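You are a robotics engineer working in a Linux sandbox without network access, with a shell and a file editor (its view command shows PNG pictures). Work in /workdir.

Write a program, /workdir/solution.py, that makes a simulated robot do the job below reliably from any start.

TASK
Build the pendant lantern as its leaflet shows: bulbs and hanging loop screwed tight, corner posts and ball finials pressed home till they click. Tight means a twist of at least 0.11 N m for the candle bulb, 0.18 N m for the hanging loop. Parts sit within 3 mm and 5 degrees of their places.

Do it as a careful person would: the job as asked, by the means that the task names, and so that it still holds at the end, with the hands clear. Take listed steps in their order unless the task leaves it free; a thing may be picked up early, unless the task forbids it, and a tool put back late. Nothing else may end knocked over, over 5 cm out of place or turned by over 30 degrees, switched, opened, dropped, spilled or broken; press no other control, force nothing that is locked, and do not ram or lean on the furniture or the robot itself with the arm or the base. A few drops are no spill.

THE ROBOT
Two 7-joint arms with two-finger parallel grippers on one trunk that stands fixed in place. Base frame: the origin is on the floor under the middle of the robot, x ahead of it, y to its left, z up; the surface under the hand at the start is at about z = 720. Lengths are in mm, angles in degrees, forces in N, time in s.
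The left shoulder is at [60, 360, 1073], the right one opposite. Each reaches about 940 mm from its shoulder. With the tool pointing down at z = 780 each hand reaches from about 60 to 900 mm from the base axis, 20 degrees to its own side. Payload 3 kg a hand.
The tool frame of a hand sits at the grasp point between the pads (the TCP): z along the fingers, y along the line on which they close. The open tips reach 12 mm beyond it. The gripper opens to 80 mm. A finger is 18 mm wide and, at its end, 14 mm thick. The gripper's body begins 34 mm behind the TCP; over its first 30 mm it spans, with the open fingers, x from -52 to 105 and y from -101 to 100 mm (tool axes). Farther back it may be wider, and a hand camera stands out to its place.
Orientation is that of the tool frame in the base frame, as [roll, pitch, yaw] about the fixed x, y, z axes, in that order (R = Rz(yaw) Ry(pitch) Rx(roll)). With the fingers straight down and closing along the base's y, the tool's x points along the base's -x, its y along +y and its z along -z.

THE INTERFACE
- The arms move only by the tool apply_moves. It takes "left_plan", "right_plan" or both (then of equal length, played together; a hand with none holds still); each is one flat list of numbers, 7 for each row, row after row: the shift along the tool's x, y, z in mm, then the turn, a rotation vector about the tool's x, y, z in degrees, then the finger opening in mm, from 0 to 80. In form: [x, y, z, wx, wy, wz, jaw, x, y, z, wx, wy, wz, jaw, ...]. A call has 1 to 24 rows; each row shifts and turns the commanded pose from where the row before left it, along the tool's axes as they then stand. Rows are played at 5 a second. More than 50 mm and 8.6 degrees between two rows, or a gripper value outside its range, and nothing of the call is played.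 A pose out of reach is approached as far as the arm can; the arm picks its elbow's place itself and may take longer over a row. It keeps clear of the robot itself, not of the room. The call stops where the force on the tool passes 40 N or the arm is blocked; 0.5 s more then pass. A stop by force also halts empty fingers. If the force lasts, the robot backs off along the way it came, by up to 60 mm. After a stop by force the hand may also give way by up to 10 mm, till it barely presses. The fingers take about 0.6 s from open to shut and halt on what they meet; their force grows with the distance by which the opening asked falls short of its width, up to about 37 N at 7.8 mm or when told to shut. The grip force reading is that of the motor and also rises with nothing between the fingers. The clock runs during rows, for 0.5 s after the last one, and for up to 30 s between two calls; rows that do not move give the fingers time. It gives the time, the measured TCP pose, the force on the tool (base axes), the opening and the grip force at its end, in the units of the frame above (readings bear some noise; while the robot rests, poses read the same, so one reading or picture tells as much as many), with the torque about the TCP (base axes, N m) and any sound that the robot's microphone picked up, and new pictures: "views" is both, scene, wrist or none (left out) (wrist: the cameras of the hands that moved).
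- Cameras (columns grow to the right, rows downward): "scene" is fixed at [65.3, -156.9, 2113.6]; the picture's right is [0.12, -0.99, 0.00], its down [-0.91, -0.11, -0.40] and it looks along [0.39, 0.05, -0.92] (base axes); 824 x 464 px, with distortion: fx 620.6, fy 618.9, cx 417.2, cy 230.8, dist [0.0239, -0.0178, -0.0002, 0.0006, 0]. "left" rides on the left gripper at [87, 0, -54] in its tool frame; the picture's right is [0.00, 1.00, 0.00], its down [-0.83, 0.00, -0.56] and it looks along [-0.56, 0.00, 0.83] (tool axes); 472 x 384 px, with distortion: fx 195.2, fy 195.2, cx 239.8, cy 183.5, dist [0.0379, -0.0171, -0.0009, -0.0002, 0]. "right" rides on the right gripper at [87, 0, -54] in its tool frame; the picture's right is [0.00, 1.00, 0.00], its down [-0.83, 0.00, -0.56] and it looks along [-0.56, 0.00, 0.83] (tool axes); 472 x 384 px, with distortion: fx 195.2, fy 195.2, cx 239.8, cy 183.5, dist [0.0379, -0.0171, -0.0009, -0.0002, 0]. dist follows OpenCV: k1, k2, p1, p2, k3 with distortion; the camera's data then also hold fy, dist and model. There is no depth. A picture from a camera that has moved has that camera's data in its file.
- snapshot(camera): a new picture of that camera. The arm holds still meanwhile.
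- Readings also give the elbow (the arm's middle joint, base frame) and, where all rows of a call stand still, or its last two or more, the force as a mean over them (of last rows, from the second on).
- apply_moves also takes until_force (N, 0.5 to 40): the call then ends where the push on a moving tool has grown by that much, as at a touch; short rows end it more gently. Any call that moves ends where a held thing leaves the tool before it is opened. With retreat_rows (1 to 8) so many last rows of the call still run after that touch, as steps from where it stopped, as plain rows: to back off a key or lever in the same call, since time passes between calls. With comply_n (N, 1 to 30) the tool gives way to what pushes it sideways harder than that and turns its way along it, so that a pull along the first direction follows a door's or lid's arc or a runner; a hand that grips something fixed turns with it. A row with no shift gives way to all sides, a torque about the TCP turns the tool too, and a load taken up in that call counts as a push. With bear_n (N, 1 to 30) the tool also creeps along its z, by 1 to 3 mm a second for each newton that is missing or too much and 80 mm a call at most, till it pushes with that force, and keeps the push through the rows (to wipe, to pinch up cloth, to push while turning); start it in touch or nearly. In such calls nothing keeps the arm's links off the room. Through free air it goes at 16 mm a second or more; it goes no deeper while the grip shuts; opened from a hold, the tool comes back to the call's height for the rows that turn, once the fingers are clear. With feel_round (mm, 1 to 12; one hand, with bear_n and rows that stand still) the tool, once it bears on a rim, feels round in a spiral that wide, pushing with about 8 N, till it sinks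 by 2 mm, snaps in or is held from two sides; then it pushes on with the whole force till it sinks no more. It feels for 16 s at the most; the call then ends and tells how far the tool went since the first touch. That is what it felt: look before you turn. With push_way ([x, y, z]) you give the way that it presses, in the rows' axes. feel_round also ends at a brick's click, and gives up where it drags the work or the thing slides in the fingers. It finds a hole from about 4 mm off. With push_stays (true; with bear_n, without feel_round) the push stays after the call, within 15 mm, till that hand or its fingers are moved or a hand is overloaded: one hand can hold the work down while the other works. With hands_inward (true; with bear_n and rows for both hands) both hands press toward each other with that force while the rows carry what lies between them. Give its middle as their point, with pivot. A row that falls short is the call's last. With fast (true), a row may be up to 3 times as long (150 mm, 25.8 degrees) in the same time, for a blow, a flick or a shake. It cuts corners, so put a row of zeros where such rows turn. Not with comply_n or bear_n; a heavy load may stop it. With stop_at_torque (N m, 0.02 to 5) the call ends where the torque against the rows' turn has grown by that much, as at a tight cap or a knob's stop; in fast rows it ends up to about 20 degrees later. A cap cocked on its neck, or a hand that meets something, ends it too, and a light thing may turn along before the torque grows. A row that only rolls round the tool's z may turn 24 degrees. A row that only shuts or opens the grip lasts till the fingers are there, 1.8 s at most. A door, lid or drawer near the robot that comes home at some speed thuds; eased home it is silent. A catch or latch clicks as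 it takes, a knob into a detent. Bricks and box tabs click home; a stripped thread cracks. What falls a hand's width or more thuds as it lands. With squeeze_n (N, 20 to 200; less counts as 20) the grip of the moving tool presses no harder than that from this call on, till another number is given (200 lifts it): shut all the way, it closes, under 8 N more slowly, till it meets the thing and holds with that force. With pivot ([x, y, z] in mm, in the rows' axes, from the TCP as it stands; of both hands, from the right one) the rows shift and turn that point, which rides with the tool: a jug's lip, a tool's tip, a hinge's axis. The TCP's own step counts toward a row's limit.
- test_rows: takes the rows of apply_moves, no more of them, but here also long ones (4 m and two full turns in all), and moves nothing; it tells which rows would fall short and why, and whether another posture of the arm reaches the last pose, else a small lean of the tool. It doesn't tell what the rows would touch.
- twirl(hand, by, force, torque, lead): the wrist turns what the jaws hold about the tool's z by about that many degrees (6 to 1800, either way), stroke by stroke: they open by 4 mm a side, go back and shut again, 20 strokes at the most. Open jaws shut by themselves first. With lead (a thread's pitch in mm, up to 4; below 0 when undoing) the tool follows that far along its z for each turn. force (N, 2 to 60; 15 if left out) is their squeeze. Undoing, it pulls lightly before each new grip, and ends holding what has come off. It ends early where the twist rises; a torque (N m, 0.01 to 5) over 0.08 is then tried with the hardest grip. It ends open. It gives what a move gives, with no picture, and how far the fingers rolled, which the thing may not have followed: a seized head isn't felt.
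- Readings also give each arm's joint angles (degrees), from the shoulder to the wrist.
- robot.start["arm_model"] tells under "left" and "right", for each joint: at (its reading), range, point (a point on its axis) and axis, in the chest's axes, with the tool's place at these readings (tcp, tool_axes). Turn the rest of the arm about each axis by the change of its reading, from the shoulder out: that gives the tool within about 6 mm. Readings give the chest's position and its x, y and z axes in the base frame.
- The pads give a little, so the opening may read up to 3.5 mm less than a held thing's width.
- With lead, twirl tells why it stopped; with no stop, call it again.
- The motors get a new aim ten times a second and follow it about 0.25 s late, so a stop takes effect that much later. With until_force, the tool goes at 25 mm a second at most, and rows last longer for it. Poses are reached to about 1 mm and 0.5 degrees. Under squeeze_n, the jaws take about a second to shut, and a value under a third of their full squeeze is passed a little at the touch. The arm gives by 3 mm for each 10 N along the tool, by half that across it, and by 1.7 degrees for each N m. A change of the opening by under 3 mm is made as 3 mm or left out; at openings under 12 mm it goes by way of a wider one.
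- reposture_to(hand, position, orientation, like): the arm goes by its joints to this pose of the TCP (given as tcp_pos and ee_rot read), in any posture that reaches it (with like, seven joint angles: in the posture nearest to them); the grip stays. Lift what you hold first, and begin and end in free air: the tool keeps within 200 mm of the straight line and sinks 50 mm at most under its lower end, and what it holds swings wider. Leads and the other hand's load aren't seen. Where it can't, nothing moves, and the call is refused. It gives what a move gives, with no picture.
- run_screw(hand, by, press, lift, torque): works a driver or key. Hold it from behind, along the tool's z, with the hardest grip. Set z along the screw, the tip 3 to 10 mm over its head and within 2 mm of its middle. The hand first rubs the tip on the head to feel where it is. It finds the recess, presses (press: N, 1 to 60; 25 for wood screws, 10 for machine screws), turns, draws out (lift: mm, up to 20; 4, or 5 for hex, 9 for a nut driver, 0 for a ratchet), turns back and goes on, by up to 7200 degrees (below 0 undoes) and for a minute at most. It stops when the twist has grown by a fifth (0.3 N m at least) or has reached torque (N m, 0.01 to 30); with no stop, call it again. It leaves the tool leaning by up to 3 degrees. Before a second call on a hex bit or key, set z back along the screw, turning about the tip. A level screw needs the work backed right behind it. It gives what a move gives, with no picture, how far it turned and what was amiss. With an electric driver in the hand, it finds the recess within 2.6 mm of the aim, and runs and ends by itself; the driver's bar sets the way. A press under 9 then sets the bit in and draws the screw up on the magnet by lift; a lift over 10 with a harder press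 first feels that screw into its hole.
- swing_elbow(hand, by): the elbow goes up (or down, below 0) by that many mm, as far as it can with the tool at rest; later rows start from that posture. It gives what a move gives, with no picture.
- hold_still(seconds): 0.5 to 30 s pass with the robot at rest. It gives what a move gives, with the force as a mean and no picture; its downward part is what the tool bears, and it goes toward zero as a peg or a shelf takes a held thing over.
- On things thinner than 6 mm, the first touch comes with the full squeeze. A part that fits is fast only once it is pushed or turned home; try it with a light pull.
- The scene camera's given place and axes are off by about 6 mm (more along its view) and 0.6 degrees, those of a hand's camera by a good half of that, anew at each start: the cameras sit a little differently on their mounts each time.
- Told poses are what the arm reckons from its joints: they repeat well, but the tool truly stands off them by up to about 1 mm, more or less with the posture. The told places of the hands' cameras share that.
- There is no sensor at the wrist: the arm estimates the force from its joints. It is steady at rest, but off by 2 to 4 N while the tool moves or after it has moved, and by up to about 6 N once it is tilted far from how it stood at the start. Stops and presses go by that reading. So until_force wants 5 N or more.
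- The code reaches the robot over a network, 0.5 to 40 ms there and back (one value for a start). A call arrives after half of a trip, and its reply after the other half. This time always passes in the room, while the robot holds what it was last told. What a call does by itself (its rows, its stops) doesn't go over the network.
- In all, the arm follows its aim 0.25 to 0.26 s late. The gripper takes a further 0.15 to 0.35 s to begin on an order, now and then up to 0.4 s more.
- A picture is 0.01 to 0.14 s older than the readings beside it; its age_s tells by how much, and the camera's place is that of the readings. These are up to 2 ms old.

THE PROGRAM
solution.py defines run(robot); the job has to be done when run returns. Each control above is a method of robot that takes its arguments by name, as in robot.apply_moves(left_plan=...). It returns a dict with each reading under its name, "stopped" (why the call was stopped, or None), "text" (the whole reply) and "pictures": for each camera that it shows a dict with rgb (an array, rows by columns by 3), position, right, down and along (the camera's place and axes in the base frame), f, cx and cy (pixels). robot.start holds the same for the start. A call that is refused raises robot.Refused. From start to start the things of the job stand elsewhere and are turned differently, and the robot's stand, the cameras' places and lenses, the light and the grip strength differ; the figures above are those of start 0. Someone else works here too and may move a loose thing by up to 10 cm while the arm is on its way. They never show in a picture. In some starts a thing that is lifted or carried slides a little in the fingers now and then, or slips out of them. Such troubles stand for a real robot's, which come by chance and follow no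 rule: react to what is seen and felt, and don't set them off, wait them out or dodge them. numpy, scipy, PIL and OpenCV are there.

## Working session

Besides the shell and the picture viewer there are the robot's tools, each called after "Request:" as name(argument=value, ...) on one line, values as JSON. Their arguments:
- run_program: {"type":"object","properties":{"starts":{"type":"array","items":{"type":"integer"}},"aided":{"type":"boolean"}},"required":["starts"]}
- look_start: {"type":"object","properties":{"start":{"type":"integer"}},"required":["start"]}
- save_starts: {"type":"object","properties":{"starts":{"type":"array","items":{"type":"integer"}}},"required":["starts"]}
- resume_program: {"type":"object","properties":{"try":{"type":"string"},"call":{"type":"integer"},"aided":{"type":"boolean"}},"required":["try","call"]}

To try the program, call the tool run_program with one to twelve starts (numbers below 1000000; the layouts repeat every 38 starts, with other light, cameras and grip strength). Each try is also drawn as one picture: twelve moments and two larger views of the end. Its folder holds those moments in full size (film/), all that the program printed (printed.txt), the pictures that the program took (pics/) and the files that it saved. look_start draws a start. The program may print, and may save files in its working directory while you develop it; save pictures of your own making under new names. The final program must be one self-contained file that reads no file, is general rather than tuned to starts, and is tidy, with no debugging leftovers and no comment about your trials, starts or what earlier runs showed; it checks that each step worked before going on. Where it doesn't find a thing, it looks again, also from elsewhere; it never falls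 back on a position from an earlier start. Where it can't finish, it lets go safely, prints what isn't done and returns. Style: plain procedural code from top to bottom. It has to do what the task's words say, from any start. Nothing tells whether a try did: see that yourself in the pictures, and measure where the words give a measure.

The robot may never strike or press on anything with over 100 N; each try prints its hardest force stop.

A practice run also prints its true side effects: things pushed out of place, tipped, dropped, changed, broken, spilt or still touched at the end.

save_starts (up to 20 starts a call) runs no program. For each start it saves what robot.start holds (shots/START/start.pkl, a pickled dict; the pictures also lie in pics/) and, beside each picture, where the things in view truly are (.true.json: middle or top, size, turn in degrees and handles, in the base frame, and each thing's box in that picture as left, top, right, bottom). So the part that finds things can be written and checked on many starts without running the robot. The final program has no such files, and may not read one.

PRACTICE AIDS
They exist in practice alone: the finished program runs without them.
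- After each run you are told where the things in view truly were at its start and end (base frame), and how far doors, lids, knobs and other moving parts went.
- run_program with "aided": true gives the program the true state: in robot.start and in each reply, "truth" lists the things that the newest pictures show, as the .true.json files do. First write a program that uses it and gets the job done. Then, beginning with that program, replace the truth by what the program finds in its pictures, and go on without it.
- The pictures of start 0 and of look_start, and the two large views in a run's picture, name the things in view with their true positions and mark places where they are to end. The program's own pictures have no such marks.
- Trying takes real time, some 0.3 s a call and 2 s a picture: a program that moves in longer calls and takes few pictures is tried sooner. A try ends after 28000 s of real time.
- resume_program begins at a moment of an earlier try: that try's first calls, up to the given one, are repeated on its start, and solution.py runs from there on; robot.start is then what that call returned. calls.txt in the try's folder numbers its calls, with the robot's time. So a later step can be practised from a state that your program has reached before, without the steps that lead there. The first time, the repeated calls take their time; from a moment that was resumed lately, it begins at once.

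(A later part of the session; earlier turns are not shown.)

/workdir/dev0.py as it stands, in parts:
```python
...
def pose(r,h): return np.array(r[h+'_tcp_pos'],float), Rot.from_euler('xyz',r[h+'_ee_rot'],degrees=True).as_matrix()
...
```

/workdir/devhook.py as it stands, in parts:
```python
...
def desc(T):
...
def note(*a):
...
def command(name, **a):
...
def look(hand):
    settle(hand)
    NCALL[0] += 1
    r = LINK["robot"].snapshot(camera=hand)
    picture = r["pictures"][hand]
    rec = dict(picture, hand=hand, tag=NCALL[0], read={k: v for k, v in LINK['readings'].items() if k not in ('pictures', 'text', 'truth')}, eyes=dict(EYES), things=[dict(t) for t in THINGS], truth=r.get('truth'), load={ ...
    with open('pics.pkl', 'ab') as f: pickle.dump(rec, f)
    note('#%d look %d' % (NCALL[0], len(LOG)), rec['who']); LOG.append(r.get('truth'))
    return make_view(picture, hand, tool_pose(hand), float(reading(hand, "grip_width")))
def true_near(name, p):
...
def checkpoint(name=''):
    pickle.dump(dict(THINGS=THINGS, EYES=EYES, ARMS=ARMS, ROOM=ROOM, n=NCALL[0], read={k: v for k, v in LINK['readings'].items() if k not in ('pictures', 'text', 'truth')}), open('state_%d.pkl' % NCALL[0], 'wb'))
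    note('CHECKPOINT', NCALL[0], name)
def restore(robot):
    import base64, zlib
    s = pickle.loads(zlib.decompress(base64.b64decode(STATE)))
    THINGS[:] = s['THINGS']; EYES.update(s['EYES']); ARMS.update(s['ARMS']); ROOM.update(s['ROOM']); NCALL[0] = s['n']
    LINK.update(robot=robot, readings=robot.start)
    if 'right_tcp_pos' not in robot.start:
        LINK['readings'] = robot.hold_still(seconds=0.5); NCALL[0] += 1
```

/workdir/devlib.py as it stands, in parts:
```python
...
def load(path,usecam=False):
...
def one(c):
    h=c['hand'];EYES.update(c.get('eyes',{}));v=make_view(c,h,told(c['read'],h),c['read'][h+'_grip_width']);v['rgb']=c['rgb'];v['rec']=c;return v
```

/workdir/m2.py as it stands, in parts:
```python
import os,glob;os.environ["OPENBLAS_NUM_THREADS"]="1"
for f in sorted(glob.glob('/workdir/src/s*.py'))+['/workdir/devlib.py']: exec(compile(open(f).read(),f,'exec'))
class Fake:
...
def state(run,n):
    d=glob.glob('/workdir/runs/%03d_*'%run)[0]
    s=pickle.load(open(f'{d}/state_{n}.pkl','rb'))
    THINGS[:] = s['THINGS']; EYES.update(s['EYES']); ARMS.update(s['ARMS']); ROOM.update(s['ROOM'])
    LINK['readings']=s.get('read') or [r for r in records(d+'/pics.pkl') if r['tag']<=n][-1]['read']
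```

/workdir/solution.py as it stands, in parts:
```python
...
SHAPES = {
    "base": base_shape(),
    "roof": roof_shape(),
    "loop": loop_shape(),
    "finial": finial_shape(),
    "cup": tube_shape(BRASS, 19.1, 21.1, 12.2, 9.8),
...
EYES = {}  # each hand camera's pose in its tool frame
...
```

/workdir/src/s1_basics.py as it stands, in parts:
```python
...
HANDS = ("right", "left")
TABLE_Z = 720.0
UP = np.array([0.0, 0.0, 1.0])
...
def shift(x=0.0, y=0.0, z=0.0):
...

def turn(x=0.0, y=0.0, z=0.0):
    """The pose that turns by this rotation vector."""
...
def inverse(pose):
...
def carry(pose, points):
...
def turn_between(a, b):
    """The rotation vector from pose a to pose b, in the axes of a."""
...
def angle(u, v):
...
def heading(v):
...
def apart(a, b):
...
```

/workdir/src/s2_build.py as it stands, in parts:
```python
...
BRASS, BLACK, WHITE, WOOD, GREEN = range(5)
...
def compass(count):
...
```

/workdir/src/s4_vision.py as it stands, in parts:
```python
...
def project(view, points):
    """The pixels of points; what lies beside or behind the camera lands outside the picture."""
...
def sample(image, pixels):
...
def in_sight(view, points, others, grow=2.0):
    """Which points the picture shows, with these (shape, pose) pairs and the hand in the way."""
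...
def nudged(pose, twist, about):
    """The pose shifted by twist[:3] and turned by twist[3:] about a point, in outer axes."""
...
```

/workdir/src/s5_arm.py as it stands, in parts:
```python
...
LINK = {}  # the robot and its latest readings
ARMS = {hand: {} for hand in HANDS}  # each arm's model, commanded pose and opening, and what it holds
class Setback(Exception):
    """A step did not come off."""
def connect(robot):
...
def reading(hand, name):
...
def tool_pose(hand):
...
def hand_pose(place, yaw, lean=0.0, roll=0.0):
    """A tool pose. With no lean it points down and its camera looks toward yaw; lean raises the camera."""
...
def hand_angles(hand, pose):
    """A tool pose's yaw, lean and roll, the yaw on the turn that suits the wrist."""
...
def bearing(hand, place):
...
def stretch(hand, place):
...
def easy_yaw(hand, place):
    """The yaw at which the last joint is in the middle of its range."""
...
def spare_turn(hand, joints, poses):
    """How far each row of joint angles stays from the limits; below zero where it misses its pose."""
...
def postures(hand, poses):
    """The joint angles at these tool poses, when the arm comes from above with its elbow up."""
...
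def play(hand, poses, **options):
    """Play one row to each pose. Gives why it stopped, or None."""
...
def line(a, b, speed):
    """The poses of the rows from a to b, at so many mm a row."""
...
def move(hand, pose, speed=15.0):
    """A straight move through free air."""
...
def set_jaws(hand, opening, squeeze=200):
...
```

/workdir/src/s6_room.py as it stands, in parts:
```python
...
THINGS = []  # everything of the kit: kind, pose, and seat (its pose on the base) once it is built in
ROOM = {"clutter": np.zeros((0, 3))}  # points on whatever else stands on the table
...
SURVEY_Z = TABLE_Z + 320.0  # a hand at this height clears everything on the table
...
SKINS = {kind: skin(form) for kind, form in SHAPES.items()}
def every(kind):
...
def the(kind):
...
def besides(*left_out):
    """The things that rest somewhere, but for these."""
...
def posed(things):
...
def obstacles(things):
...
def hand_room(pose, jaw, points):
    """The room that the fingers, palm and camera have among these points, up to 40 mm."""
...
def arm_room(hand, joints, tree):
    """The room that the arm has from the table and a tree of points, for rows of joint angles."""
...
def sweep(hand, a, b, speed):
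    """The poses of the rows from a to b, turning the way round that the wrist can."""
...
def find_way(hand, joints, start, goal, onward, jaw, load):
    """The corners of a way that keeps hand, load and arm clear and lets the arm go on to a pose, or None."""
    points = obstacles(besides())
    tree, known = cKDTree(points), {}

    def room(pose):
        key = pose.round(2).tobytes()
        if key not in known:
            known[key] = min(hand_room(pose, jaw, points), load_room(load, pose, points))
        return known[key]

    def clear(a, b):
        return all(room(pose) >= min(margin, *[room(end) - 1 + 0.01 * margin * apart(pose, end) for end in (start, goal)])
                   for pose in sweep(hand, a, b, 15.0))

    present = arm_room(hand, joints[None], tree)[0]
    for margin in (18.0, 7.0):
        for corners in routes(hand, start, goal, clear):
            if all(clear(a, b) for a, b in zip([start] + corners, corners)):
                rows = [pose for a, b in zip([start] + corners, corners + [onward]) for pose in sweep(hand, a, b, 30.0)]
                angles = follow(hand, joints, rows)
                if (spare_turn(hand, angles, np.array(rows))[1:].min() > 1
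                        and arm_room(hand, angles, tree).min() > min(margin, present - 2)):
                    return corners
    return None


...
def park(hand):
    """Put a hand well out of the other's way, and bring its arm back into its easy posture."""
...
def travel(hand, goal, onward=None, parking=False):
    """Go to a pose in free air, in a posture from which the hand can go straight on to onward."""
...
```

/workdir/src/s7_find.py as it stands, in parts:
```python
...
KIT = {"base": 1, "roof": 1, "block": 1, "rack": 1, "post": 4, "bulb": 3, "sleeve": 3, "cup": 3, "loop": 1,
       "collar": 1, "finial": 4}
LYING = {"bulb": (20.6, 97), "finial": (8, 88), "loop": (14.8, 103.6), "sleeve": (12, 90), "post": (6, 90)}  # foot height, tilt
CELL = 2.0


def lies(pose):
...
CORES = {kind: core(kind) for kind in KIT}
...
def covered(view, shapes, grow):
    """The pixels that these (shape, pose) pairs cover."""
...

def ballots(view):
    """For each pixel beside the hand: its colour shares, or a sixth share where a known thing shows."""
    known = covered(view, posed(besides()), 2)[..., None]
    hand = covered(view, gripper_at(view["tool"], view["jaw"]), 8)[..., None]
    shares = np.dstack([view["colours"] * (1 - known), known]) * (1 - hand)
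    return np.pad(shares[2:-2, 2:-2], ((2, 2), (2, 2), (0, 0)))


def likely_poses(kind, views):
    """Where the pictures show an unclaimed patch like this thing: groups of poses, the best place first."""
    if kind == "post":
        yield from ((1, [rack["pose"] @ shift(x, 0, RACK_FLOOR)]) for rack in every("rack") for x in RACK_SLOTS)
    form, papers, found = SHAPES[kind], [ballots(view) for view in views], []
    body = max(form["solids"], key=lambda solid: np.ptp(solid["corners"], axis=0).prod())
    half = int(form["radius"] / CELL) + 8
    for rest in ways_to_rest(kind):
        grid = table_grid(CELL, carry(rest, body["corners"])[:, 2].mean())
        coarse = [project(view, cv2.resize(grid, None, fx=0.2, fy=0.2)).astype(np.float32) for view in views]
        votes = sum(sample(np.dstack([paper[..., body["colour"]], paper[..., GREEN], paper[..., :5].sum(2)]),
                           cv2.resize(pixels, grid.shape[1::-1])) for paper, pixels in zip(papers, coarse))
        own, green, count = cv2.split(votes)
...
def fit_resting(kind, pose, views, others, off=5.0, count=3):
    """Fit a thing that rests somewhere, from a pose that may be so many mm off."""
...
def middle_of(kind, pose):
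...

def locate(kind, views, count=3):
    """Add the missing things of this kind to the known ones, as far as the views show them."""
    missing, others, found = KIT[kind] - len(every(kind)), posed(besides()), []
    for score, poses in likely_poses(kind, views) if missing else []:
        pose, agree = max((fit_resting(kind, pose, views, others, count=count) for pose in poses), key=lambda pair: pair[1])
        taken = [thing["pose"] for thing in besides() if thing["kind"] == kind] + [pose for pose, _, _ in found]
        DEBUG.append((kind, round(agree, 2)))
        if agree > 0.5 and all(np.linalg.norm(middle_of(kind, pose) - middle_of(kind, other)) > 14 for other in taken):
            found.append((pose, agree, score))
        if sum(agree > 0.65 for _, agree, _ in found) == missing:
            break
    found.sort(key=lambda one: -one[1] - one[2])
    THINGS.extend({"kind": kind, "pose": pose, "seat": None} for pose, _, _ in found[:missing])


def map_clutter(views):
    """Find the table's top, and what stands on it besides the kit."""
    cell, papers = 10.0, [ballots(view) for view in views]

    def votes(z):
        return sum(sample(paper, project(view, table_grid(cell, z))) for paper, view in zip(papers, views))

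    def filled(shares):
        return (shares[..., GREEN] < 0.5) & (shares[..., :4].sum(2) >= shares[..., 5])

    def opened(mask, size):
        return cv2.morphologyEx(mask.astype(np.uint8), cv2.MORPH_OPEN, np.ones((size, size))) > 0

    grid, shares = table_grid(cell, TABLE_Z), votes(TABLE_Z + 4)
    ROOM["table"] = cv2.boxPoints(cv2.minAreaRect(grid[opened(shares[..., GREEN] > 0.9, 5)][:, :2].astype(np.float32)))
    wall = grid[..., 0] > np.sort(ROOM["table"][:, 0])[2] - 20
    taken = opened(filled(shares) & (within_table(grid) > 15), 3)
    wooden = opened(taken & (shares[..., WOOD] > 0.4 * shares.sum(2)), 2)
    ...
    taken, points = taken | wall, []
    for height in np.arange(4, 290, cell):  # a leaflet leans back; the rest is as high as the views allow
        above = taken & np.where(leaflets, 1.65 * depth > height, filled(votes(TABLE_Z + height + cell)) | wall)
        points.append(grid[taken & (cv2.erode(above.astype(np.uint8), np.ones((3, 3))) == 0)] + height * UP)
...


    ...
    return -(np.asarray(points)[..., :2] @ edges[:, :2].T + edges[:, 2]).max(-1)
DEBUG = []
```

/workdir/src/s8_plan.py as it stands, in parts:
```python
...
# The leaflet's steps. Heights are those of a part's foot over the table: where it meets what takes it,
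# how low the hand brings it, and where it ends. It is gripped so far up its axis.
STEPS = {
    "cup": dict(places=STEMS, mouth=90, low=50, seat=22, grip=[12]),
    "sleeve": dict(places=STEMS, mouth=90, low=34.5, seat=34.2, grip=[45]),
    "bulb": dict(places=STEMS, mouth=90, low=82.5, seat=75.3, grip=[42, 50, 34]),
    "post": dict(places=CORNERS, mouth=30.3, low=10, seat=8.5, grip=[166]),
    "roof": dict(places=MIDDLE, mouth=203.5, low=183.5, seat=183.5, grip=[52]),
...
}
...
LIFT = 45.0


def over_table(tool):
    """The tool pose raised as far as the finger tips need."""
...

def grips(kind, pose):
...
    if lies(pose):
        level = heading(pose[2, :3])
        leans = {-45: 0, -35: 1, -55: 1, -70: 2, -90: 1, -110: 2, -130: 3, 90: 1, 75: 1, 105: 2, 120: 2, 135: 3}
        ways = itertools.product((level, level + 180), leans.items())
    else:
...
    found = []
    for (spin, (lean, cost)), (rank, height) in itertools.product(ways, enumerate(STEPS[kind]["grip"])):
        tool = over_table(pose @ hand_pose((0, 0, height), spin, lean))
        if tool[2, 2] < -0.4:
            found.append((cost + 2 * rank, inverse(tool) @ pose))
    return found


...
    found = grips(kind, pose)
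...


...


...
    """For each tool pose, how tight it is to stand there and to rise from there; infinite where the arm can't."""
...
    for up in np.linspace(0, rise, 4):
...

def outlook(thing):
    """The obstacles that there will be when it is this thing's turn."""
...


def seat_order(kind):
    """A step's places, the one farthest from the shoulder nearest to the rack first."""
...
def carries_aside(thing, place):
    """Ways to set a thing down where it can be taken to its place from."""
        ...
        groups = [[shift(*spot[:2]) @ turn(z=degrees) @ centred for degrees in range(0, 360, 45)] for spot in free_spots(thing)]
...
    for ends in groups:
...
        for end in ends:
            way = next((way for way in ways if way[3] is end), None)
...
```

```bash
cd /workdir && python3 - <<'EOF'
s=open('src/s8_plan.py').read()
a=s.index('def grips(');b=s.index('def outlook')
s=s[:a]+'''def grips(kind, pose):
    """The ways to grip a resting thing across its axis: (cost, its pose in the tool frame)."""
    if lies(pose):
        level = heading(pose[2, :3])
        leans = {-45: 0, -35: 1, -55: 1, -70: 2, -90: 1, -110: 2, -130: 3, 90: 1, 75: 1, 105: 2, 120: 2, 135: 3}
        ways = itertools.product((level, level + 180), leans.items())
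    else:
        ways = itertools.product(range(0, 360, 90 if kind in ("post", "loop") else 15), LEANS.items())
    found = []
    for (spin, (lean, cost)), (rank, height) in itertools.product(ways, enumerate(STEPS[kind]["grip"])):
        tool = over_table(pose @ hand_pose((0, 0, height), spin, lean))
        if tool[2, 2] < -0.4:
            found.append((cost + 2 * rank, inverse(tool) @ pose))
    return found


def rough_grips(kind, pose):
    """These and further grips, good enough for moving a thing aside."""
    found = grips(kind, pose)
    if lies(pose) and kind in ("finial", "loop", "bulb"):
        middle = [*middle_of(kind, pose)[:2], TABLE_Z]
        for yaw, (lean, cost) in itertools.product(range(0, 360, 15), LEANS.items()):
            tool = over_table(hand_pose(middle, heading(pose[:3, 2]) + yaw, lean))
            found.append((cost + 4 + 6 * abs(np.sin(np.radians(2 * yaw))), inverse(tool) @ pose))
    return [(cost, grip) for cost, grip in found if span(kind, grip) < 55]


def span(kind, grip):
    """How far the fingers must open to pass a thing in this grip."""
    points = carry(grip, SKINS[kind])
    return 2 * np.abs(points[(np.linalg.norm(points[:, ::2], axis=1) < 25) & (points[:, 2] < 13), 1]).max(initial=5)


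def strain(hand, tools, jaws, rise, points):
    """For each tool pose, how tight it is to stand there and to rise from there; infinite where the arm can't."""
    keys = np.column_stack([np.round(tools, 2).reshape(-1, 16), np.round(np.divide(jaws, 4))]) + 0.0
    _, first, again = np.unique(keys, axis=0, return_index=True, return_inverse=True)
    tools, jaws, costs = np.array(tools)[first], np.array(jaws)[first], np.full(len(first), np.inf)
    near = points[np.linalg.norm(points[:, :2] - tools[0, :2, 3], axis=1) < 210]
    rooms = np.array([40.0 * (stretch(hand, tool[:3, 3]) < 910) for tool in tools])
    for up in np.linspace(0, rise, 4):
        for i in np.flatnonzero(rooms > 1):
            rooms[i] = min(rooms[i], hand_room(shift(z=up) @ tools[i], jaws[i], near))
    free = rooms > 1
    if free.any():
        both = np.concatenate([tools[free], shift(z=rise) @ tools[free]])
        joints = postures(hand, both)
        spare = spare_turn(hand, joints, both).reshape(2, -1).min(0)
        arm = arm_room(hand, joints, cKDTree(points)).reshape(2, -1).min(0)
        tight = 15 / rooms[free] + 40 / np.maximum(spare, 1) + 40 / np.maximum(arm, 1)
        costs[free] = np.where((spare > 4) & (arm > 8), tight, np.inf)
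    return costs[again.ravel()]


def takes(kind, pose, ways, points):
    """Those of these ways to grip a thing in which a hand can take it up: (cost, hand, grip, opening)."""
    tools, jaws = [pose @ inverse(grip) for _, grip in ways], [span(kind, grip) + 6 for _, grip in ways]
    return [(cost + more, hand, grip, jaw) for hand in HANDS
            for (cost, grip), jaw, more in zip(ways, jaws, strain(hand, tools, jaws, LIFT, points)) if more < np.inf]


def carries(pose, taken, ends, rise, points):
    """The ways to bring a thing, so taken, to one of these poses, the easiest first: (cost, hand, grip, end)."""
    found = []
    for hand in HANDS:
        pairs = [(cost, grip, jaw, end) for cost, which, grip, jaw in taken if which == hand for end in ends]
        if pairs:
            costs = strain(hand, [end @ inverse(grip) for _, grip, _, end in pairs], [pair[2] for pair in pairs], rise, points)
            found += [(cost + more + angle(pose[:3, :3] @ grip[1, :3], end[:3, :3] @ grip[1, :3]) / 200, hand, grip, end)
                      for (cost, grip, _, end), more in zip(pairs, costs) if more < np.inf]
    return sorted(found, key=lambda way: way[0])


def carries_to_seat(kind, pose, place, points):
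    step = STEPS[kind]
    low = the("base")["pose"] @ shift(*place, step["low"])
    ends = [low @ turn(z=degrees) for degrees in range(0, 360, 90 if kind in ("post", "roof") else 15)]
    return carries(pose, takes(kind, pose, grips(kind, pose), points), ends, step["mouth"] - step["low"] + 15, points)


'''+s[b:]
s=s.replace('''    found = []
    for ends in groups:
        ways = carries(kind, thing["pose"], ends, LIFT, now)
''','''    taken, found = takes(kind, thing["pose"], rough_grips(kind, thing["pose"]), now), []
    for ends in groups:
        ways = carries(thing["pose"], sorted(taken, key=lambda way: way[0])[:12], ends, LIFT, now)
''')
s=s.replace('LIFT = 45.0\n','LEANS = {0: 0, 15: 1.5, 25: 3, 35: 4, 45: 5, -15: 2.5, -25: 4}  # how the tool may lean, and what that costs\nLIFT = 45.0\n')
import re
s=re.sub(r', width=[\d.]+\)',')',s).replace(" It is gripped so far up its axis, where it is so wide."," It is gripped so far up its axis.")
open('src/s8_plan.py','w').write(s)
s=open('src/s7_find.py').read()
s=s.replace("np.arange(4, 290, 14)","np.arange(4, 290, cell)").replace("1.6 * depth > height + 4, filled(votes(TABLE_Z + height + 14))","1.65 * depth > height, filled(votes(TABLE_Z + height + cell))")
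open('src/s7_find.py','w').write(s)
EOF
sed -i "s/takes(t\['kind'\],t\['pose'\],outlook(t))/takes(t['kind'],t['pose'],rough_grips(t['kind'],t['pose']),outlook(t))/; s/'ok' if a else 'NONE'))$/'%.0f'%a[0][0] if a else 'NONE'))/" tplan.py
(python3 tdet.py 1 2 > /tmp/d1.txt; python3 tplan.py 1 2 > /tmp/p1.txt 2>&1) & python3 tdet.py 9 10 > /tmp/d2.txt; python3 tplan.py 9 10; wait; cat /tmp/p1.txt
```

```text
start 9 base [727.  -3.] | EARLY loop [869. -50.] NONE | cu r15:7 | cu r0:7 | cu r25:10 | sl r0:7 | sl r0:5 | sl r0:6 | bu r90:9 | bu r90:7 | bu r105:13 | po l35:9 | po l0:4 | po l0:4 | po l0:4 | ro l0:4 | fi r75:8 | fi l-90:6 | fi l105:10 | fi r-35:12 | co r-15:10 | ASIDE loop [869. -50.] NONE t35
start 10 base [679.   1.] | EARLY finial [813.  12.] 25 | cu r0:6 | cu l0:6 | cu r-15:11 | sl r0:5 | sl l0:5 | sl r15:8 | bu r-45:5 | bu r90:7 | bu r90:9 | po l15:6 | po l0:3 | po l0:3 | po l0:2 | ro l0:3 | fi r-90:7 | fi l90:7 | fi r-90:7 | fi l90:9 | co r-15:11 | lo l-55:10 t51
start 1 base [605. -20.] | cu r0:5 | cu r0:5 | cu l0:6 | sl l0:5 | sl r0:6 | sl r0:6 | bu r-45:6 | bu l-70:9 | bu l105:14 | po l0:4 | po l0:3 | po l0:3 | po l0:4 | ro l0:3 | fi r-90:6 | fi l-90:8 | fi r-90:8 | ASIDE finial [735. 165.] l-67:28 | co l0:6 | lo r90:9 t50
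start 2 base [546. -33.] | cu l0:5 | cu r0:6 | cu r0:6 | sl l0:5 | sl l0:5 | sl r0:6 | bu r90:6 | bu r90:6 | bu r90:8 | po r0:3 | po r0:3 | po l0:4 | po r0:3 | ro l0:3 | fi r90:8 | fi l75:9 | fi r90:9 | ASIDE finial [539. 337.] l0:18 | co l0:6 | lo r90:8 t54
```

```bash
cd /workdir && cat > t.py <<'EOF'
exec(open('m2.py').read())
n=9;connect(Fake(n));w=pickle.load(open(f'v/world{n}.pkl','rb'));THINGS[:]=w['THINGS'];ROOM.update(w['ROOM'])
t=the('loop');P=obstacles(besides(t));tree=cKDTree(P);m=middle_of('loop',t['pose']);print(desc(t['pose']),m,stretch('right',m),bearing('right',m))
for lean in (-35,-25,25,35,45,55):
  for yaw in ((-15,0,15,30,45) if lean<0 else (150,165,180,195,210)):
    T=over_table(hand_pose([*m[:2],720],yaw,lean));both=np.array([T,shift(z=45)@T]);q=postures('right',both)
    print(lean,yaw,'room %.0f'%hand_room(T,42,P),'spare',spare_turn('right',q,both).round(),'arm',arm_room('right',q,tree).round(),q[0].round())
EOF
python3 t.py
```

```text
[869.3  -49.86 734.74] tilt 103.4 dir -70 yaw 20.2 [877.34 -71.77 729.19] 866.5273357691111 19.426554061393027
-35 -15 room -18 spare [-1. 11.] arm [-6. 31.] [ 28.  91. -21.  30.  -8.  35.  53.]
-35 0 room -21 spare [ 8. 19.] arm [-3. 32.] [ 26.  85. -14.  42.  -6.  22.  34.]
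-35 15 room -10 spare [11. 21.] arm [ 3. 39.] [21. 83. -4. 45. -1. 17.  8.]
-35 30 room -10 spare [11. 21.] arm [15. 55.] [ 15.  83.   8.  45.   3.  18. -19.]
-35 45 room -10 spare [ 4. 16.] arm [14. 58.] [ 12.  87.  17.  38.   7.  27. -43.]
-25 -15 room 2 spare [-1. -1.] arm [22. 58.] [ 28.  82. -15.  42.  -3.  38.  45.]
-25 0 room -7 spare [-1.  2.] arm [16. 57.] [23. 89. -8. 28. -3. 40. 26.]
-25 15 room 2 spare [-1.  7.] arm [23. 63.] [20. 96. -2. 16. -1. 43.  6.]
-25 30 room 6 spare [-1.  6.] arm [33. 75.] [ 18.  90.   5.  26.   1.  39. -15.]
-25 45 room 6 spare [-1. -7.] arm [ 52. 137.] [ 16.  96.   9.  15.   4.  47. -34.]
25 150 room 10 spare [-1. -1.] arm [26. 66.] [  26.   91.  -15.   22.   -7.   53. -118.]
25 165 room 15 spare [-1. -1.] arm [18. 58.] [  26.   88.  -15.   29.   -2.   44. -135.]
25 180 room 17 spare [-1.  2.] arm [16. 57.] [  23.   90.   -8.   28.   -3.   40. -154.]
25 195 room 10 spare [-1.  7.] arm [23. 63.] [  20.   97.   -2.   15.   -0.   43. -174.]
25 210 room 6 spare [-1.  6.] arm [33. 75.] [  18.   91.    5.   25.    1.   39. -194.]
35 150 room 4 spare [-1. -1.] arm [11. 37.] [  34.   83.  -26.   45.   -7.   37. -109.]
35 165 room 9 spare [-1. 11.] arm [-7. 31.] [  27.   94.  -21.   24.   -7.   37. -127.]
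35 180 room 11 spare [ 8. 19.] arm [-3. 32.] [  26.   85.  -14.   42.   -6.   22. -146.]
35 195 room -1 spare [11. 21.] arm [ 3. 39.] [  21.   83.   -4.   45.   -1.   17. -172.]
35 210 room -1 spare [10. 10.] arm [15. 55.] [  15.   83.    8.   45.    3.   18. -199.]
45 150 room -1 spare [-1. -1.] arm [-10.  15.] [  30.   98.  -32.   17.  -13.   46. -102.]
45 165 room 0 spare [ 8. 19.] arm [-2. 17.] [  34.   88.  -32.   42.  -12.   23. -114.]
45 180 room -1 spare [14. 22.] arm [-2. 20.] [  32.   85.  -26.   49.   -5.    8. -137.]
45 195 room -1 spare [15. 24.] arm [-6. 21.] [  23.   84.   -7.   50.   -0.    2. -170.]
45 210 room -1 spare [4. 5.] arm [-22.  21.] [  11.   84.   16.   50.    2.    3. -205.]
55 150 room -1 spare [-1.  6.] arm [-31.   4.] [ 37.  97. -47.  29. -11.  39. -91.]
55 165 room -1 spare [ 6. 15.] arm [-18.  14.] [  41.   93.  -48.   46.  -10.   16. -100.]
55 180 room -1 spare [ 7. 16.] arm [-37.  -3.] [  39.   92.  -43.   50.    3.   -1. -126.]
55 195 room -1 spare [10. 20.] arm [-43.  -3.] [  25.   89.  -13.   47.    4.  -10. -167.]
55 210 room -1 spare [-2. -1.] arm [-36. -17.] [   6.   91.   29.   48.   -6.   -7. -211.]
```

```bash
cd /workdir && python3 - <<'EOF'
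s=open('src/s8_plan.py').read()
s=s.replace('''        for yaw, (lean, cost) in itertools.product(range(0, 360, 15), LEANS.items()):
            tool = over_table(hand_pose(middle, heading(pose[:3, 2]) + yaw, lean))
            found.append((cost + 4 + 6 * abs''','''        for yaw, lean in itertools.product(range(0, 360, 10), (-30, -25, -15, 0, 15, 25, 30, 35, 45)):
            tool = over_table(hand_pose(middle, heading(pose[:3, 2]) + yaw, lean))
            found.append((4 + abs(lean) / 10 + 6 * abs''')
s=s.replace("(spare > 4) & (arm > 8)","(spare > 2) & (arm > 3)")
open('src/s8_plan.py','w').write(s)
s=open('src/s6_room.py').read()
s=s.replace('''                if (spare_turn(hand, angles, np.array(rows))[1:].min() > 1
                        and arm_room(hand, angles, tree).min() > min(margin, present - 2)):
''','''                rooms = arm_room(hand, angles, tree)
                if (spare_turn(hand, angles, np.array(rows))[1:].min() > 0
                        and rooms.min() > min(margin, present - 2, max(rooms[-1] - 2, 0))):
''')
open('src/s6_room.py','w').write(s)
s=open('src/s7_find.py').read()
s=s.replace("DEBUG = []\n","").replace("        DEBUG.append((kind, round(agree, 2)))\n","")
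s=s.replace('''def locate(kind, views, count=3):
    """Add the missing things of this kind to the known ones, as far as the views show them."""
    missing, others, found = KIT[kind] - len(every(kind)), posed(besides()), []
    for score, poses in likely_poses(kind, views) if missing else []:
''','''def either_way(kind, pose):
    """A resting pose and, for a thing that lies, the one with its ends swapped."""
    return [nudged(pose, np.array([0, 0, 0, 0, 0, degrees]), middle_of(kind, pose)) for degrees in {0, 180 * lies(pose)}]


def locate(kind, views, guesses=(), count=3):
    """Add the missing things of this kind to the known ones, as far as the views show them."""
    missing, others, found = KIT[kind] - len(every(kind)), posed(besides()), []
    tries = itertools.chain([(0.6, [pose]) for pose in guesses], likely_poses(kind, views))
    for score, poses in tries if missing else []:
''')
s+='''

def scan():
    """Pictures of the whole table from above."""
    views = []
    for hand, lanes in zip(HANDS, ((-480, -300, -120), (380, 210, 40))):
        for number, y in enumerate(lanes):
            for x, lean in ((480, 25), (680, 15))[::(-1) ** number]:
                travel(hand, hand_pose((x, y, SURVEY_Z), 0, lean))
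                views.append(look(hand))
    return views


def view_from_above(hand, thing, yaw):
    """A close picture of a thing with the camera looking toward yaw, or None where the arm has no room."""
    for distance, lean in itertools.product((190, 250, 310), (10, 0, 25)):
        tool = hand_pose((0, 0, 0), yaw, lean)
        tool[:3, 3] = middle_of(thing["kind"], thing["pose"]) - carry(tool @ EYES[hand], distance * UP)
        if strain(hand, [tool], [80], 0, obstacles(besides()))[0] < 6:
            travel(hand, tool)
            return look(hand)
    return None


def calibrate(hand, views):
    """Find how a camera truly sits on its hand, by looking at one large part from all round."""
    thing = min((the("base"), the("roof")), key=lambda one: stretch(hand, one["pose"][:3, 3]))
    close = [view_from_above(hand, thing, easy_yaw(hand, thing["pose"][:3, 3]) + yaw) for yaw in (-120, -40, 40, 120)]
    own = [view for view in close + views if view and view["hand"] == hand]
    thing["pose"], agree = fit(SHAPES[thing["kind"]], thing["pose"], own, [6, 6, 0, 0, 0, 2], posed(besides(thing)), 12,
                               eye_leeway=EYE_LEEWAY)
    if agree < 0.5:
        raise Setback(f"the {hand} camera could not be calibrated")


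def first_survey():
    """Find everything on the table, and calibrate both cameras."""
    THINGS.clear()
    views = scan()
    locate("base", views, count=1)
    base = the("base")
    for hand, off in zip(HANDS, (5, 0)):
        base["pose"], _ = fit(SHAPES["base"], base["pose"], [view for view in views if view["hand"] == hand],
                              [off, off, 0, 0, 0, off], reach=8, eye_leeway=EYE_LEEWAY)
    for kind in KIT:
        locate(kind, views)
    map_clutter(views)
    for hand in reversed(HANDS):
        calibrate(hand, views)
    take_stock(views)


def move_base(pose):
    """Note where the base stands, and with it all that is built on it."""
    the("base")["pose"] = shift(*pose[:2, 3], TABLE_Z) @ turn(z=heading(pose[:3, 0]))
    for thing in THINGS:
        if thing["seat"] is not None:
            thing["pose"] = the("base")["pose"] @ thing["seat"]


def take_stock(views):
    """Find anew where the base and all loose things are."""
    base = the("base")
    loose = [thing for thing in besides(base) if thing["seat"] is None]
    THINGS[:] = besides(*loose)
    built = besides(base)
    places = ([shift(*(poses[0][:2, 3] - base["pose"][:2, 3])) @ base["pose"] @ turn(z=degrees) for degrees in range(-40, 41, 10)]
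              for _, poses in likely_poses("base", views, []))
    for poses in itertools.chain([[base["pose"]]], places):
        pose, agree = max((fit_resting("base", pose, views, [(SHAPES[one["kind"]], pose @ one["seat"]) for one in built], 7)
                           for pose in poses), key=lambda pair: pair[1])
        if agree > 0.55:
            move_base(pose)
            break
    else:
        raise Setback("the base is not to be seen")
    for kind in KIT:
        locate(kind, views, [thing["pose"] for thing in loose if thing["kind"] == kind])
    map_clutter(views)
'''
s=s.replace('def ballots(view):','def ballots(view, things):').replace('covered(view, posed(besides()), 2)','covered(view, posed(things), 2)')
s=s.replace('def likely_poses(kind, views):','def likely_poses(kind, views, things):').replace("SHAPES[kind], [ballots(view) for","SHAPES[kind], [ballots(view, things) for").replace("10.0, [ballots(view) for","10.0, [ballots(view, besides()) for").replace("likely_poses(kind, views))","likely_poses(kind, views, besides()))")
s=s.replace("CELL = 2.0\n","CELL = 2.0\nEYE_LEEWAY = [4, 4, 4, 0.5, 0.5, 0.5]\n")
open('src/s7_find.py','w').write(s)
EOF
cat > src/s9_job.py <<'EOF'


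# ---------------------------------------------------------------- handling

THREADS = {"bulb": dict(lead=2.5, twist=0.22, grip=54), "loop": dict(lead=1.4, twist=0.32, grip=43)}
TOUCH, PRESS = 7.0, 28.0
PECKS = np.vstack([np.zeros((1, 3)), 1.4 * compass(6)[[0, 3, 1, 4, 2, 5]], 2.8 * compass(12)[[0, 6, 1, 7, 11, 5, 2, 8, 10, 4, 3, 9]]])


def lower(hand, tool, speed, force=TOUCH):
    """Go to a pose or till the hand meets something. Gives how far above the pose it ends."""
    play(hand, line(ARMS[hand]["aim"], tool, speed), until_force=force)
    return tool_pose(hand)[2, 3] - tool[2, 3]


def rise(hand, by):
    move(hand, shift(z=by) @ ARMS[hand]["aim"], 8.0)


def opening(thing, tool):
    """An opening that passes the thing easily and still leaves room round the fingers."""
    least, points = span(thing["kind"], inverse(tool) @ thing["pose"]), obstacles(besides(thing))
    return least + next((more for more in (16, 11, 8) if hand_room(tool, least + more, points) > 3), 6)


def look_again(thing, view):
    """Bring a thing and its neighbours up to date from a close picture."""
    for other in [thing] + [one for one in besides(thing, the("base")) if one["seat"] is None]:
        kind, others, points = other["kind"], posed(besides(other)), carry(other["pose"], CORES[other["kind"]])
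        seen = in_sight(view, points, others)
        if seen.mean() > 0.6 and sample(view["colours"], project(view, points[seen]))[:, GREEN].mean() > 0.6:
            raise Setback(f"a {kind} is no longer where it was")
        if other is thing:
            pose, agree = max((fit_resting(kind, pose, [view], others, 4) for pose in either_way(kind, other["pose"])),
                              key=lambda pair: pair[1])
            if agree < 0.45:
                raise Setback(f"the {kind} does not look as it did")
            other["pose"] = pose


def close_on(hand, thing, tool):
    """Come down over a thing and grip it."""
    if lower(hand, tool, 5.0, 10.0) > 4:
        raise Setback(f"the hand met something on its way to the {thing['kind']}")
    wide = span(thing["kind"], inverse(tool) @ thing["pose"])
    if not 0.45 * wide < set_jaws(hand, 0) < wide + 4:
        raise Setback(f"the fingers did not close on the {thing['kind']}")


def check_load(hand, view):
    """See how the held thing truly sits in the fingers."""
    thing, tool = ARMS[hand]["load"], view["tool"]
    if view["jaw"] < 4:
        raise Setback(f"the {thing['kind']} slipped out of the fingers")
    pose, agree = fit(SHAPES[thing["kind"]], tool @ thing["grip"], [view], [1, 0.3, 1, 0.5, 2, 0.5], posed(besides()), 6, tool[:3, :3])
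    if agree > 0.3:
        thing["grip"] = inverse(tool) @ pose


def take(thing, hand, grip):
    """Pick a thing up. Gives False where a close look shows that it wants another plan."""
    planned = over_table(thing["pose"] @ inverse(grip))
    ARMS[hand]["jaw"] = opening(thing, planned)
    travel(hand, shift(z=LIFT) @ planned, planned)
    look_again(thing, look(hand))
    tool = over_table(thing["pose"] @ inverse(grip))
    if apart(tool, planned) > 8 or np.linalg.norm(turn_between(tool, planned)) > 12 or \
            hand_room(tool, opening(thing, tool), obstacles(besides(thing))) <= 0:
        return False
    set_jaws(hand, opening(thing, tool))
    move(hand, shift(z=LIFT - 8) @ tool)
    close_on(hand, thing, tool)
    thing["grip"] = shift(*carry(inverse(tool_pose(hand)), tool[:3, 3]) * (1, 0, 1)) @ inverse(tool) @ thing["pose"]
    ARMS[hand]["load"] = thing
    return True


def let_go(hand, pose):
    """Open the fingers round the held thing, which stands at this pose, and rise clear of it."""
    thing, arm = ARMS[hand]["load"], ARMS[hand]
    thing["pose"] = pose
    set_jaws(hand, opening(thing, arm["aim"]))
    arm["load"] = None
    rise(hand, LIFT)


def set_down(hand, end):
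    """Put the held thing down at a resting pose."""
    tool = end @ inverse(ARMS[hand]["load"]["grip"])
    travel(hand, shift(z=LIFT) @ tool, tool)
    if lower(hand, over_table(tool), 4.0) > 8:
        raise Setback("something is in the way of setting a part down")
    let_go(hand, end)


def sight_mouth(view, end, depth):
    """Where a part must be at the mouth of its place, as this picture shows it."""
    host = next((roof for roof in every("roof") if roof["seat"] is not None), the("base"))
    load = ARMS[view["hand"]]["load"]
    others = posed(besides(host)) + [(SHAPES[load["kind"]], view["tool"] @ load["grip"])]
    pose, agree = fit(SHAPES[host["kind"]], host["pose"], [view], [2, 2, 0.7, 0.2, 0.2, 1], others)
    if agree < 0.4:
        raise Setback("the lantern is no longer where it was")
    mouth = pose @ inverse(host["pose"]) @ shift(z=depth) @ end
    return shift(*mouth[:3, 3]) @ turn(z=heading(mouth[:3, 0]))


def insert(hand, end):
    """Bring the held part over its place and lower it there. Gives its pose."""
    thing = ARMS[hand]["load"]
    depth = STEPS[thing["kind"]]["mouth"] - STEPS[thing["kind"]]["low"]
    tool = end @ inverse(thing["grip"])
    travel(hand, shift(z=depth + 15) @ tool, tool)
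    for gap in (7, 3):
        view = look(hand)
        check_load(hand, view)
        mouth = sight_mouth(view, end, depth)
        tool = mouth @ inverse(thing["grip"])
        lower(hand, shift(z=gap) @ tool, 3.0)
    for peck in PECKS @ turn(z=heading(tool[:3, 1]) + 90)[:3, :3].T:
        if peck.any():
            move(hand, shift(*peck + 3 * UP) @ tool, 3.0)
        if lower(hand, shift(*peck - min(depth, 7) * UP) @ tool, 1.5) < 3.5:
            if depth < 8 or lower(hand, shift(*peck - depth * UP) @ tool, 4.0) < 4:
                return shift(z=-depth) @ mouth
        rise(hand, tool[2, 3] + 5 - tool_pose(hand)[2, 3])
    raise Setback(f"the {thing['kind']} does not go onto its place")


def press_home(hand):
    """Push the held part straight down till it clicks."""
    start = ARMS[hand]["aim"]
    for force in (PRESS, PRESS + 8):
        lower(hand, shift(z=-34) @ ARMS[hand]["aim"], 1.5, force)
        if LINK["readings"].get("heard"):
            return True
    return False


def twist_felt(hand):
    """The torque about the vertical that the held part puts up against being tightened."""
    return float(np.mean([command("hold_still", seconds=0.5)[f"{hand}_wrist_torque"][2] for _ in range(6)]))


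def widest_sweep(thing, spot, jaw):
    """The hand, lean and range of yaws that give the longest free turn about an upright part."""
    points, found = obstacles(besides(thing)), []
    for hand, lean in itertools.product(HANDS, (0, 15, 25)):
        yaws = easy_yaw(hand, spot) + np.arange(-150, 151, 10)
        costs = strain(hand, [hand_pose(spot - 8 * UP, yaw, lean) for yaw in yaws], [jaw] * len(yaws), LIFT, points)
        found += [(min(yaws[j] - yaws[i], 270) - 6 * lean - 4 * costs[i:j + 1].max(), hand, lean, yaws[i], yaws[j])
                  for i, j in itertools.combinations(range(len(yaws)), 2)]
    if max(found)[0] == -np.inf:
        raise Setback(f"no hand has room to turn the {thing['kind']}")
    return max(found)[1:]


def stroke(hand, spot, lean, first, last, thread):
    """Turn the gripped part clockwise from one yaw to another. Gives the yaw reached and whether it is tight."""
    yaw = first
    while yaw > last + 3:
        yaws = np.arange(yaw, last - 1, -4.0)[1:25]
        rows = [hand_pose(spot + (one - first) * thread["lead"] / 360 * UP, one, lean) for one in yaws]
        stopped = play(hand, rows, stop_at_torque=0.3)
        yaw = hand_angles(hand, ARMS[hand]["aim"])[0]
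        note('   stroke', round(yaw), reading(hand, "wrist_torque") * 100)
        if stopped and "torque" not in stopped and "twist" not in stopped:
            raise Setback(stopped)
        if stopped or reading(hand, "wrist_torque")[2] > 0.2:
            felt = twist_felt(hand)
            note('   felt %.2f' % felt)
            if felt > thread["twist"]:
                return yaw, True
    return yaw, False


def screw_tight(thing):
    """Turn a part that stands on its thread, stroke by stroke, till it is tight."""
    kind, thread = thing["kind"], THREADS[thing["kind"]]
    spot, jaw = carry(thing["pose"], thread["grip"] * UP), 39 if kind == "bulb" else 46
    hand, lean, least, most = widest_sweep(thing, spot, jaw)
    ARMS[hand]["jaw"] = jaw
    travel(hand, hand_pose(spot + LIFT * UP, most, lean), hand_pose(spot, most, lean))
    look_again(thing, look(hand))
    spot = carry(thing["pose"], thread["grip"] * UP)
    if lower(hand, hand_pose(spot, most, lean), 5.0, 10.0) > 4:
        raise Setback(f"the hand met something on its way to the {kind}")
    turned = 0.0
    while turned * thread["lead"] / 360 < 14:
        first = most if kind == "bulb" else most - (most + 5 - heading(thing["pose"][:3, 0])) % 180 + 5
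        play(hand, sweep(hand, ARMS[hand]["aim"], hand_pose(spot, first, lean), 25.0))
        if set_jaws(hand, 0) < 3:
            raise Setback(f"the fingers did not close on the {kind}")
        yaw, tight = stroke(hand, spot, lean, first, least if kind == "bulb" else max(least, most - 180), thread)
        turned += first - yaw
        sunk = (first - yaw) * thread["lead"] / 360
        spot, thing["pose"] = spot - sunk * UP, thing["pose"] @ shift(z=-sunk) @ turn(z=yaw - first)
        set_jaws(hand, jaw)
        note('   turned', round(turned), tight, 'zero %.2f' % twist_felt(hand))
        if tight:
            rise(hand, LIFT)
            return hand
    raise Setback(f"the {kind} does not come tight")


def check_seat(hand, thing, place):
    """See that a part sits where it belongs, and count it as built in."""
    kind, base = thing["kind"], the("base")["pose"]
    seat = shift(*place, STEPS[kind]["seat"]) @ turn(z=heading((inverse(base) @ thing["pose"])[:3, 0]))
    thing["pose"] = base @ seat
    pose, agree = fit(SHAPES[kind], base @ seat, [look(hand)], [1, 1, 3, 0.3, 0.3, 2], posed(besides(thing)))
    note('   SEAT', kind, pose[:3, 3] - thing["pose"][:3, 3], '%.2f' % agree)
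    thing["seat"] = seat


def workable(thing, ways):
    """The easiest of these ways for which the arm can get to the thing and on with it."""
    tried = []
    for _, hand, grip, end in ways:
        pick, put = thing["pose"] @ inverse(grip), end @ inverse(grip)
        if any(hand == was and np.linalg.norm([turn_between(pick, a), turn_between(put, b)]) < 25 for was, a, b in tried):
            continue
        tried.append((hand, pick, put))
        lifted, jaw, step = shift(z=LIFT) @ pick, span(thing["kind"], grip), STEPS[thing["kind"]]
        hover = shift(z=step["mouth"] - step["low"] + 15 if on_base(end) else LIFT) @ put
        ARMS[hand]["load"], thing["grip"] = thing, grip
        corners = find_way(hand, postures(hand, [lifted])[0], lifted, hover, put, jaw, thing)
        ARMS[hand]["load"] = None
        if corners:
            return thing, hand, grip, end
        if len(tried) == 8:
            break
    return None


def on_base(pose):
    return not lies(pose) and np.abs(carry(inverse(the("base")["pose"]), pose[:3, 3])[:2]).max() < 85


def transfer(thing, hand, grip, end):
    """Carry out a plan. Gives False where a close look shows that it wants another."""
    note('PLAN', thing["kind"], hand, desc(thing["pose"]), 'pick', hand_angles(hand, thing["pose"] @ inverse(grip)), 'to', end[:3, 3], hand_angles(hand, end @ inverse(grip)))
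    if not take(thing, hand, grip):
        return False
    rise(hand, LIFT)
    if on_base(end):
        check_load(hand, look(hand))
        thing["pose"] = insert(hand, end)
    else:
        set_down(hand, end)
    return True


def loose(kind):
    return [thing for thing in every(kind) if thing["seat"] is None]


def bring(kind, place):
    """Get a part of this kind onto its place. Gives it and the hand that still holds it."""
    for _ in range(8):
        choices = [(ways, thing) for thing in loose(kind)
                   if (ways := carries_to_seat(kind, thing["pose"], place, obstacles(besides(thing))))]
        choices.sort(key=lambda choice: choice[0][0][0])
        direct = next(filter(None, (workable(thing, ways) for ways, thing in choices)), None)
        plan = direct or next(filter(None, (workable(thing, carries_aside(thing, place)) for thing in loose(kind))), None)
        if plan is None:
            raise Setback(f"no {kind} is within reach" if loose(kind) else f"no {kind} is to be seen")
        thing, hand = plan[:2]
        if transfer(*plan):
            if direct:
                return thing, hand
            if ARMS[hand]["load"]:
                let_go(hand, thing["pose"])
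    raise Setback(f"no {kind} could be brought to its place")


def build_in(kind, place):
    thing, hand = bring(kind, place)
    if kind in ("post", "finial") and not press_home(hand):
        raise Setback(f"the {kind} did not click")
    let_go(hand, thing["pose"])
    if kind in THREADS:
        checkpoint('screw')
        hand = screw_tight(thing)
    check_seat(hand, thing, place)


def clear_ahead():
    """Move parts aside that no hand could get at once the lantern has grown."""
    for thing in [thing for kind in STEPS for thing in loose(kind)]:
        kind = thing["kind"]
        for _ in range(3):
            if any(takes(kind, thing["pose"], ways(kind, thing["pose"]), outlook(thing)) for ways in (grips, rough_grips)):
                break
            plan = workable(thing, carries_aside(thing, seat_order(kind)[-1]))
            if plan is None or transfer(*plan):
                break


def build():
    for kind in STEPS:
        for place in seat_order(kind)[KIT[kind] - len(loose(kind)):]:
            checkpoint(kind)
            build_in(kind, place)


def run(robot):
    connect(robot)
    for hand in HANDS:
        move(hand, shift(z=max(SURVEY_Z - ARMS[hand]["aim"][2, 3], 2)) @ ARMS[hand]["aim"], 30.0)
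    first_survey()
    checkpoint('surveyed')
    clear_ahead()
    build()
    for hand in HANDS:
        park(hand)
EOF
python3 - <<'EOF'
s=open('/workdir/devhook.py').read()
s=s.replace("dict(THINGS=THINGS, EYES=EYES,","dict(THINGS=THINGS, TINTS=TINTS, EYES=EYES,").replace("EYES.update(s['EYES']);","EYES.update(s['EYES']); TINTS.update(s['TINTS']);").replace("eyes=dict(EYES),","eyes=dict(EYES), tints=dict(TINTS),")
s+='''
TN = {'base': 'lantern base', 'roof': 'lantern roof'}
_fit = fit
def fit(form, pose, views, *a, **k):
    p, ag = _fit(form, pose, views, *a, **k)
    who = [f.name for f in traceback.extract_stack()[-6:-1]]
    if 'locate' not in who:
        kind = next((n for n, f in SHAPES.items() if f is form), '?')
        m = carry(p, form['middle']); t = true_near(TN.get(kind, kind), m)
        tr = 'ERR %s tilt %.1f/%.1f' % (m - t[0], angle(p[:3, 2], UP), t[1]) if t and np.linalg.norm(m - t[0]) < 30 else ''
        note('   fit', kind, [w for w in who if w not in ('<genexpr>', 'fit_resting')][-1], 'moved', m - carry(pose, form['middle']), turn_between(pose, p), 'agree %.2f' % ag, tr)
    return p, ag
'''
open('/workdir/devhook.py','w').write(s)
s=open('/workdir/devlib.py').read()
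s=s.replace("EYES.update(c.get('eyes',{}));","EYES.update(c.get('eyes',{}));TINTS.update(c.get('tints',{}));")
open('/workdir/devlib.py','w').write(s)
s=open('/workdir/m2.py').read()
s=s.replace("EYES.update(s['EYES']);","EYES.update(s['EYES']); TINTS.update(s['TINTS']);").replace("d=glob.glob('/workdir/runs/%03d_*'%run)[0]","d=rundir(run);connect(Fake(int(d.split('start')[-1].split('_')[0])%38 if int(d.split('start')[-1].split('_')[0])%38<20 else 0))")
s+='''def rundir(run): return glob.glob('/workdir/runs/%03d_*'%run)[0] if isinstance(run,int) else '/workdir/runs/'+run
'''
open('/workdir/m2.py','w').write(s)
EOF
./mk.sh - && python3 tplan.py 9 | cut -c1-200
```

```text
start 9 base [727.  -3.] | EARLY loop [869. -50.] 40 | cu r15:7 | cu r0:7 | cu r25:10 | sl r0:7 | sl r0:5 | sl r0:6 | bu r90:9 | bu r90:7 | bu r105:13 | po l35:9 | po l0:4 | po l0:4 | po l0:4 | ro l0:
```

Request:
run_program(starts=[6], aided=true)

```text
start 6: the program crashed; ended at 123 s after 70 calls; force stops 0; side effects: none; picture: runs/024_start6/film.png
truly, at the start (base frame, mm): lantern base middle [675.0, -68.0, 765.0], turned 5.0 degrees; drip cup middle [526.0, -241.0, 726.0], turned 144.0 degrees; candle sleeve middle [614.0, -234.0, 747.0], turned 143.0 degrees; drip cup middle [429.0, -279.0, 726.0], turned -2.0 degrees; candle sleeve middle [724.0, -244.0, 747.0], turned 50.0 degrees; drip cup middle [462.0, -414.0, 726.0], turned 103.0 degrees; candle sleeve middle [704.0, -474.0, 747.0], turned -172.0 degrees; lantern roof middle [600.0, 161.0, 756.0], turned -83.0 degrees; crown collar middle [518.0, -135.0, 726.0], turned -61.0 degrees; candle bulb middle [744.0, -394.0, 736.0], turned 61.0 degrees; candle bulb middle [759.0, -337.0, 736.0], turned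 166.0 degrees; candle bulb middle [480.0, -313.0, 736.0], turned -169.0 degrees; corner post middle [586.0, 341.0, 825.0], turned -95.0 degrees; ball finial middle [472.0, -14.0, 729.0], turned 101.0 degrees; corner post middle [642.0, 336.0, 825.0], turned -95.0 degrees; ball finial middle [449.0, -220.0, 729.0], turned 176.0 degrees
truly, at the end (base frame, mm): lantern base middle [675.0, -68.0, 765.0], turned 5.0 degrees; drip cup middle [559.0, -170.0, 726.0], turned 145.0 degrees; candle sleeve middle [614.0, -234.0, 747.0], turned 143.0 degrees; drip cup middle [429.0, -279.0, 726.0], turned -2.0 degrees; candle sleeve middle [724.0, -244.0, 747.0], turned 50.0 degrees; drip cup middle [462.0, -414.0, 726.0], turned 103.0 degrees; candle sleeve middle [704.0, -474.0, 747.0], turned -172.0 degrees; lantern roof middle [600.0, 161.0, 756.0], turned -83.0 degrees; crown collar middle [518.0, -135.0, 726.0], turned -61.0 degrees; candle bulb middle [744.0, -394.0, 736.0], turned 61.0 degrees; candle bulb middle [759.0, -337.0, 736.0], turned 166.0 degrees; candle bulb middle [480.0, -313.0, 736.0], turned -169.0 degrees; corner post middle [586.0, 341.0, 825.0], turned -95.0 degrees; corner post middle [642.0, 336.0, 825.0], turned -95.0 degrees; ball finial middle [449.0, -220.0, 729.0], turned 176.0 degrees; corner post middle [698.0, 331.0, 825.0], turned -95.0 degrees
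Traceback (most recent call last):
  File "solution.py", line 1593, in run
    build()
    ~~~~~^^
  File "solution.py", line 1583, in build
    build_in(kind, place)
    ~~~~~~~~^^^^^^^^^^^^^
  File "solution.py", line 1557, in build_in
    thing, hand = bring(kind, place)
                  ~~~~~^^^^^^^^^^^^^
  File "solution.py", line 1548, in bring
    if transfer(*plan):
       ~~~~~~~~^^^^^^^
  File "solution.py", line 1522, in transfer
    if not take(thing, hand, grip):
           ~~~~^^^^^^^^^^^^^^^^^^^
  File "solution.py", line 1344, in take
    look_again(thing, look(hand))
    ~~~~~~~~~~^^^^^^^^^^^^^^^^^^^
  File "solution.py", line 1311, in look_again
    raise Setback(f"a {kind} is no longer where it was")
<run_path>.Setback: a cup is no longer where it was
```

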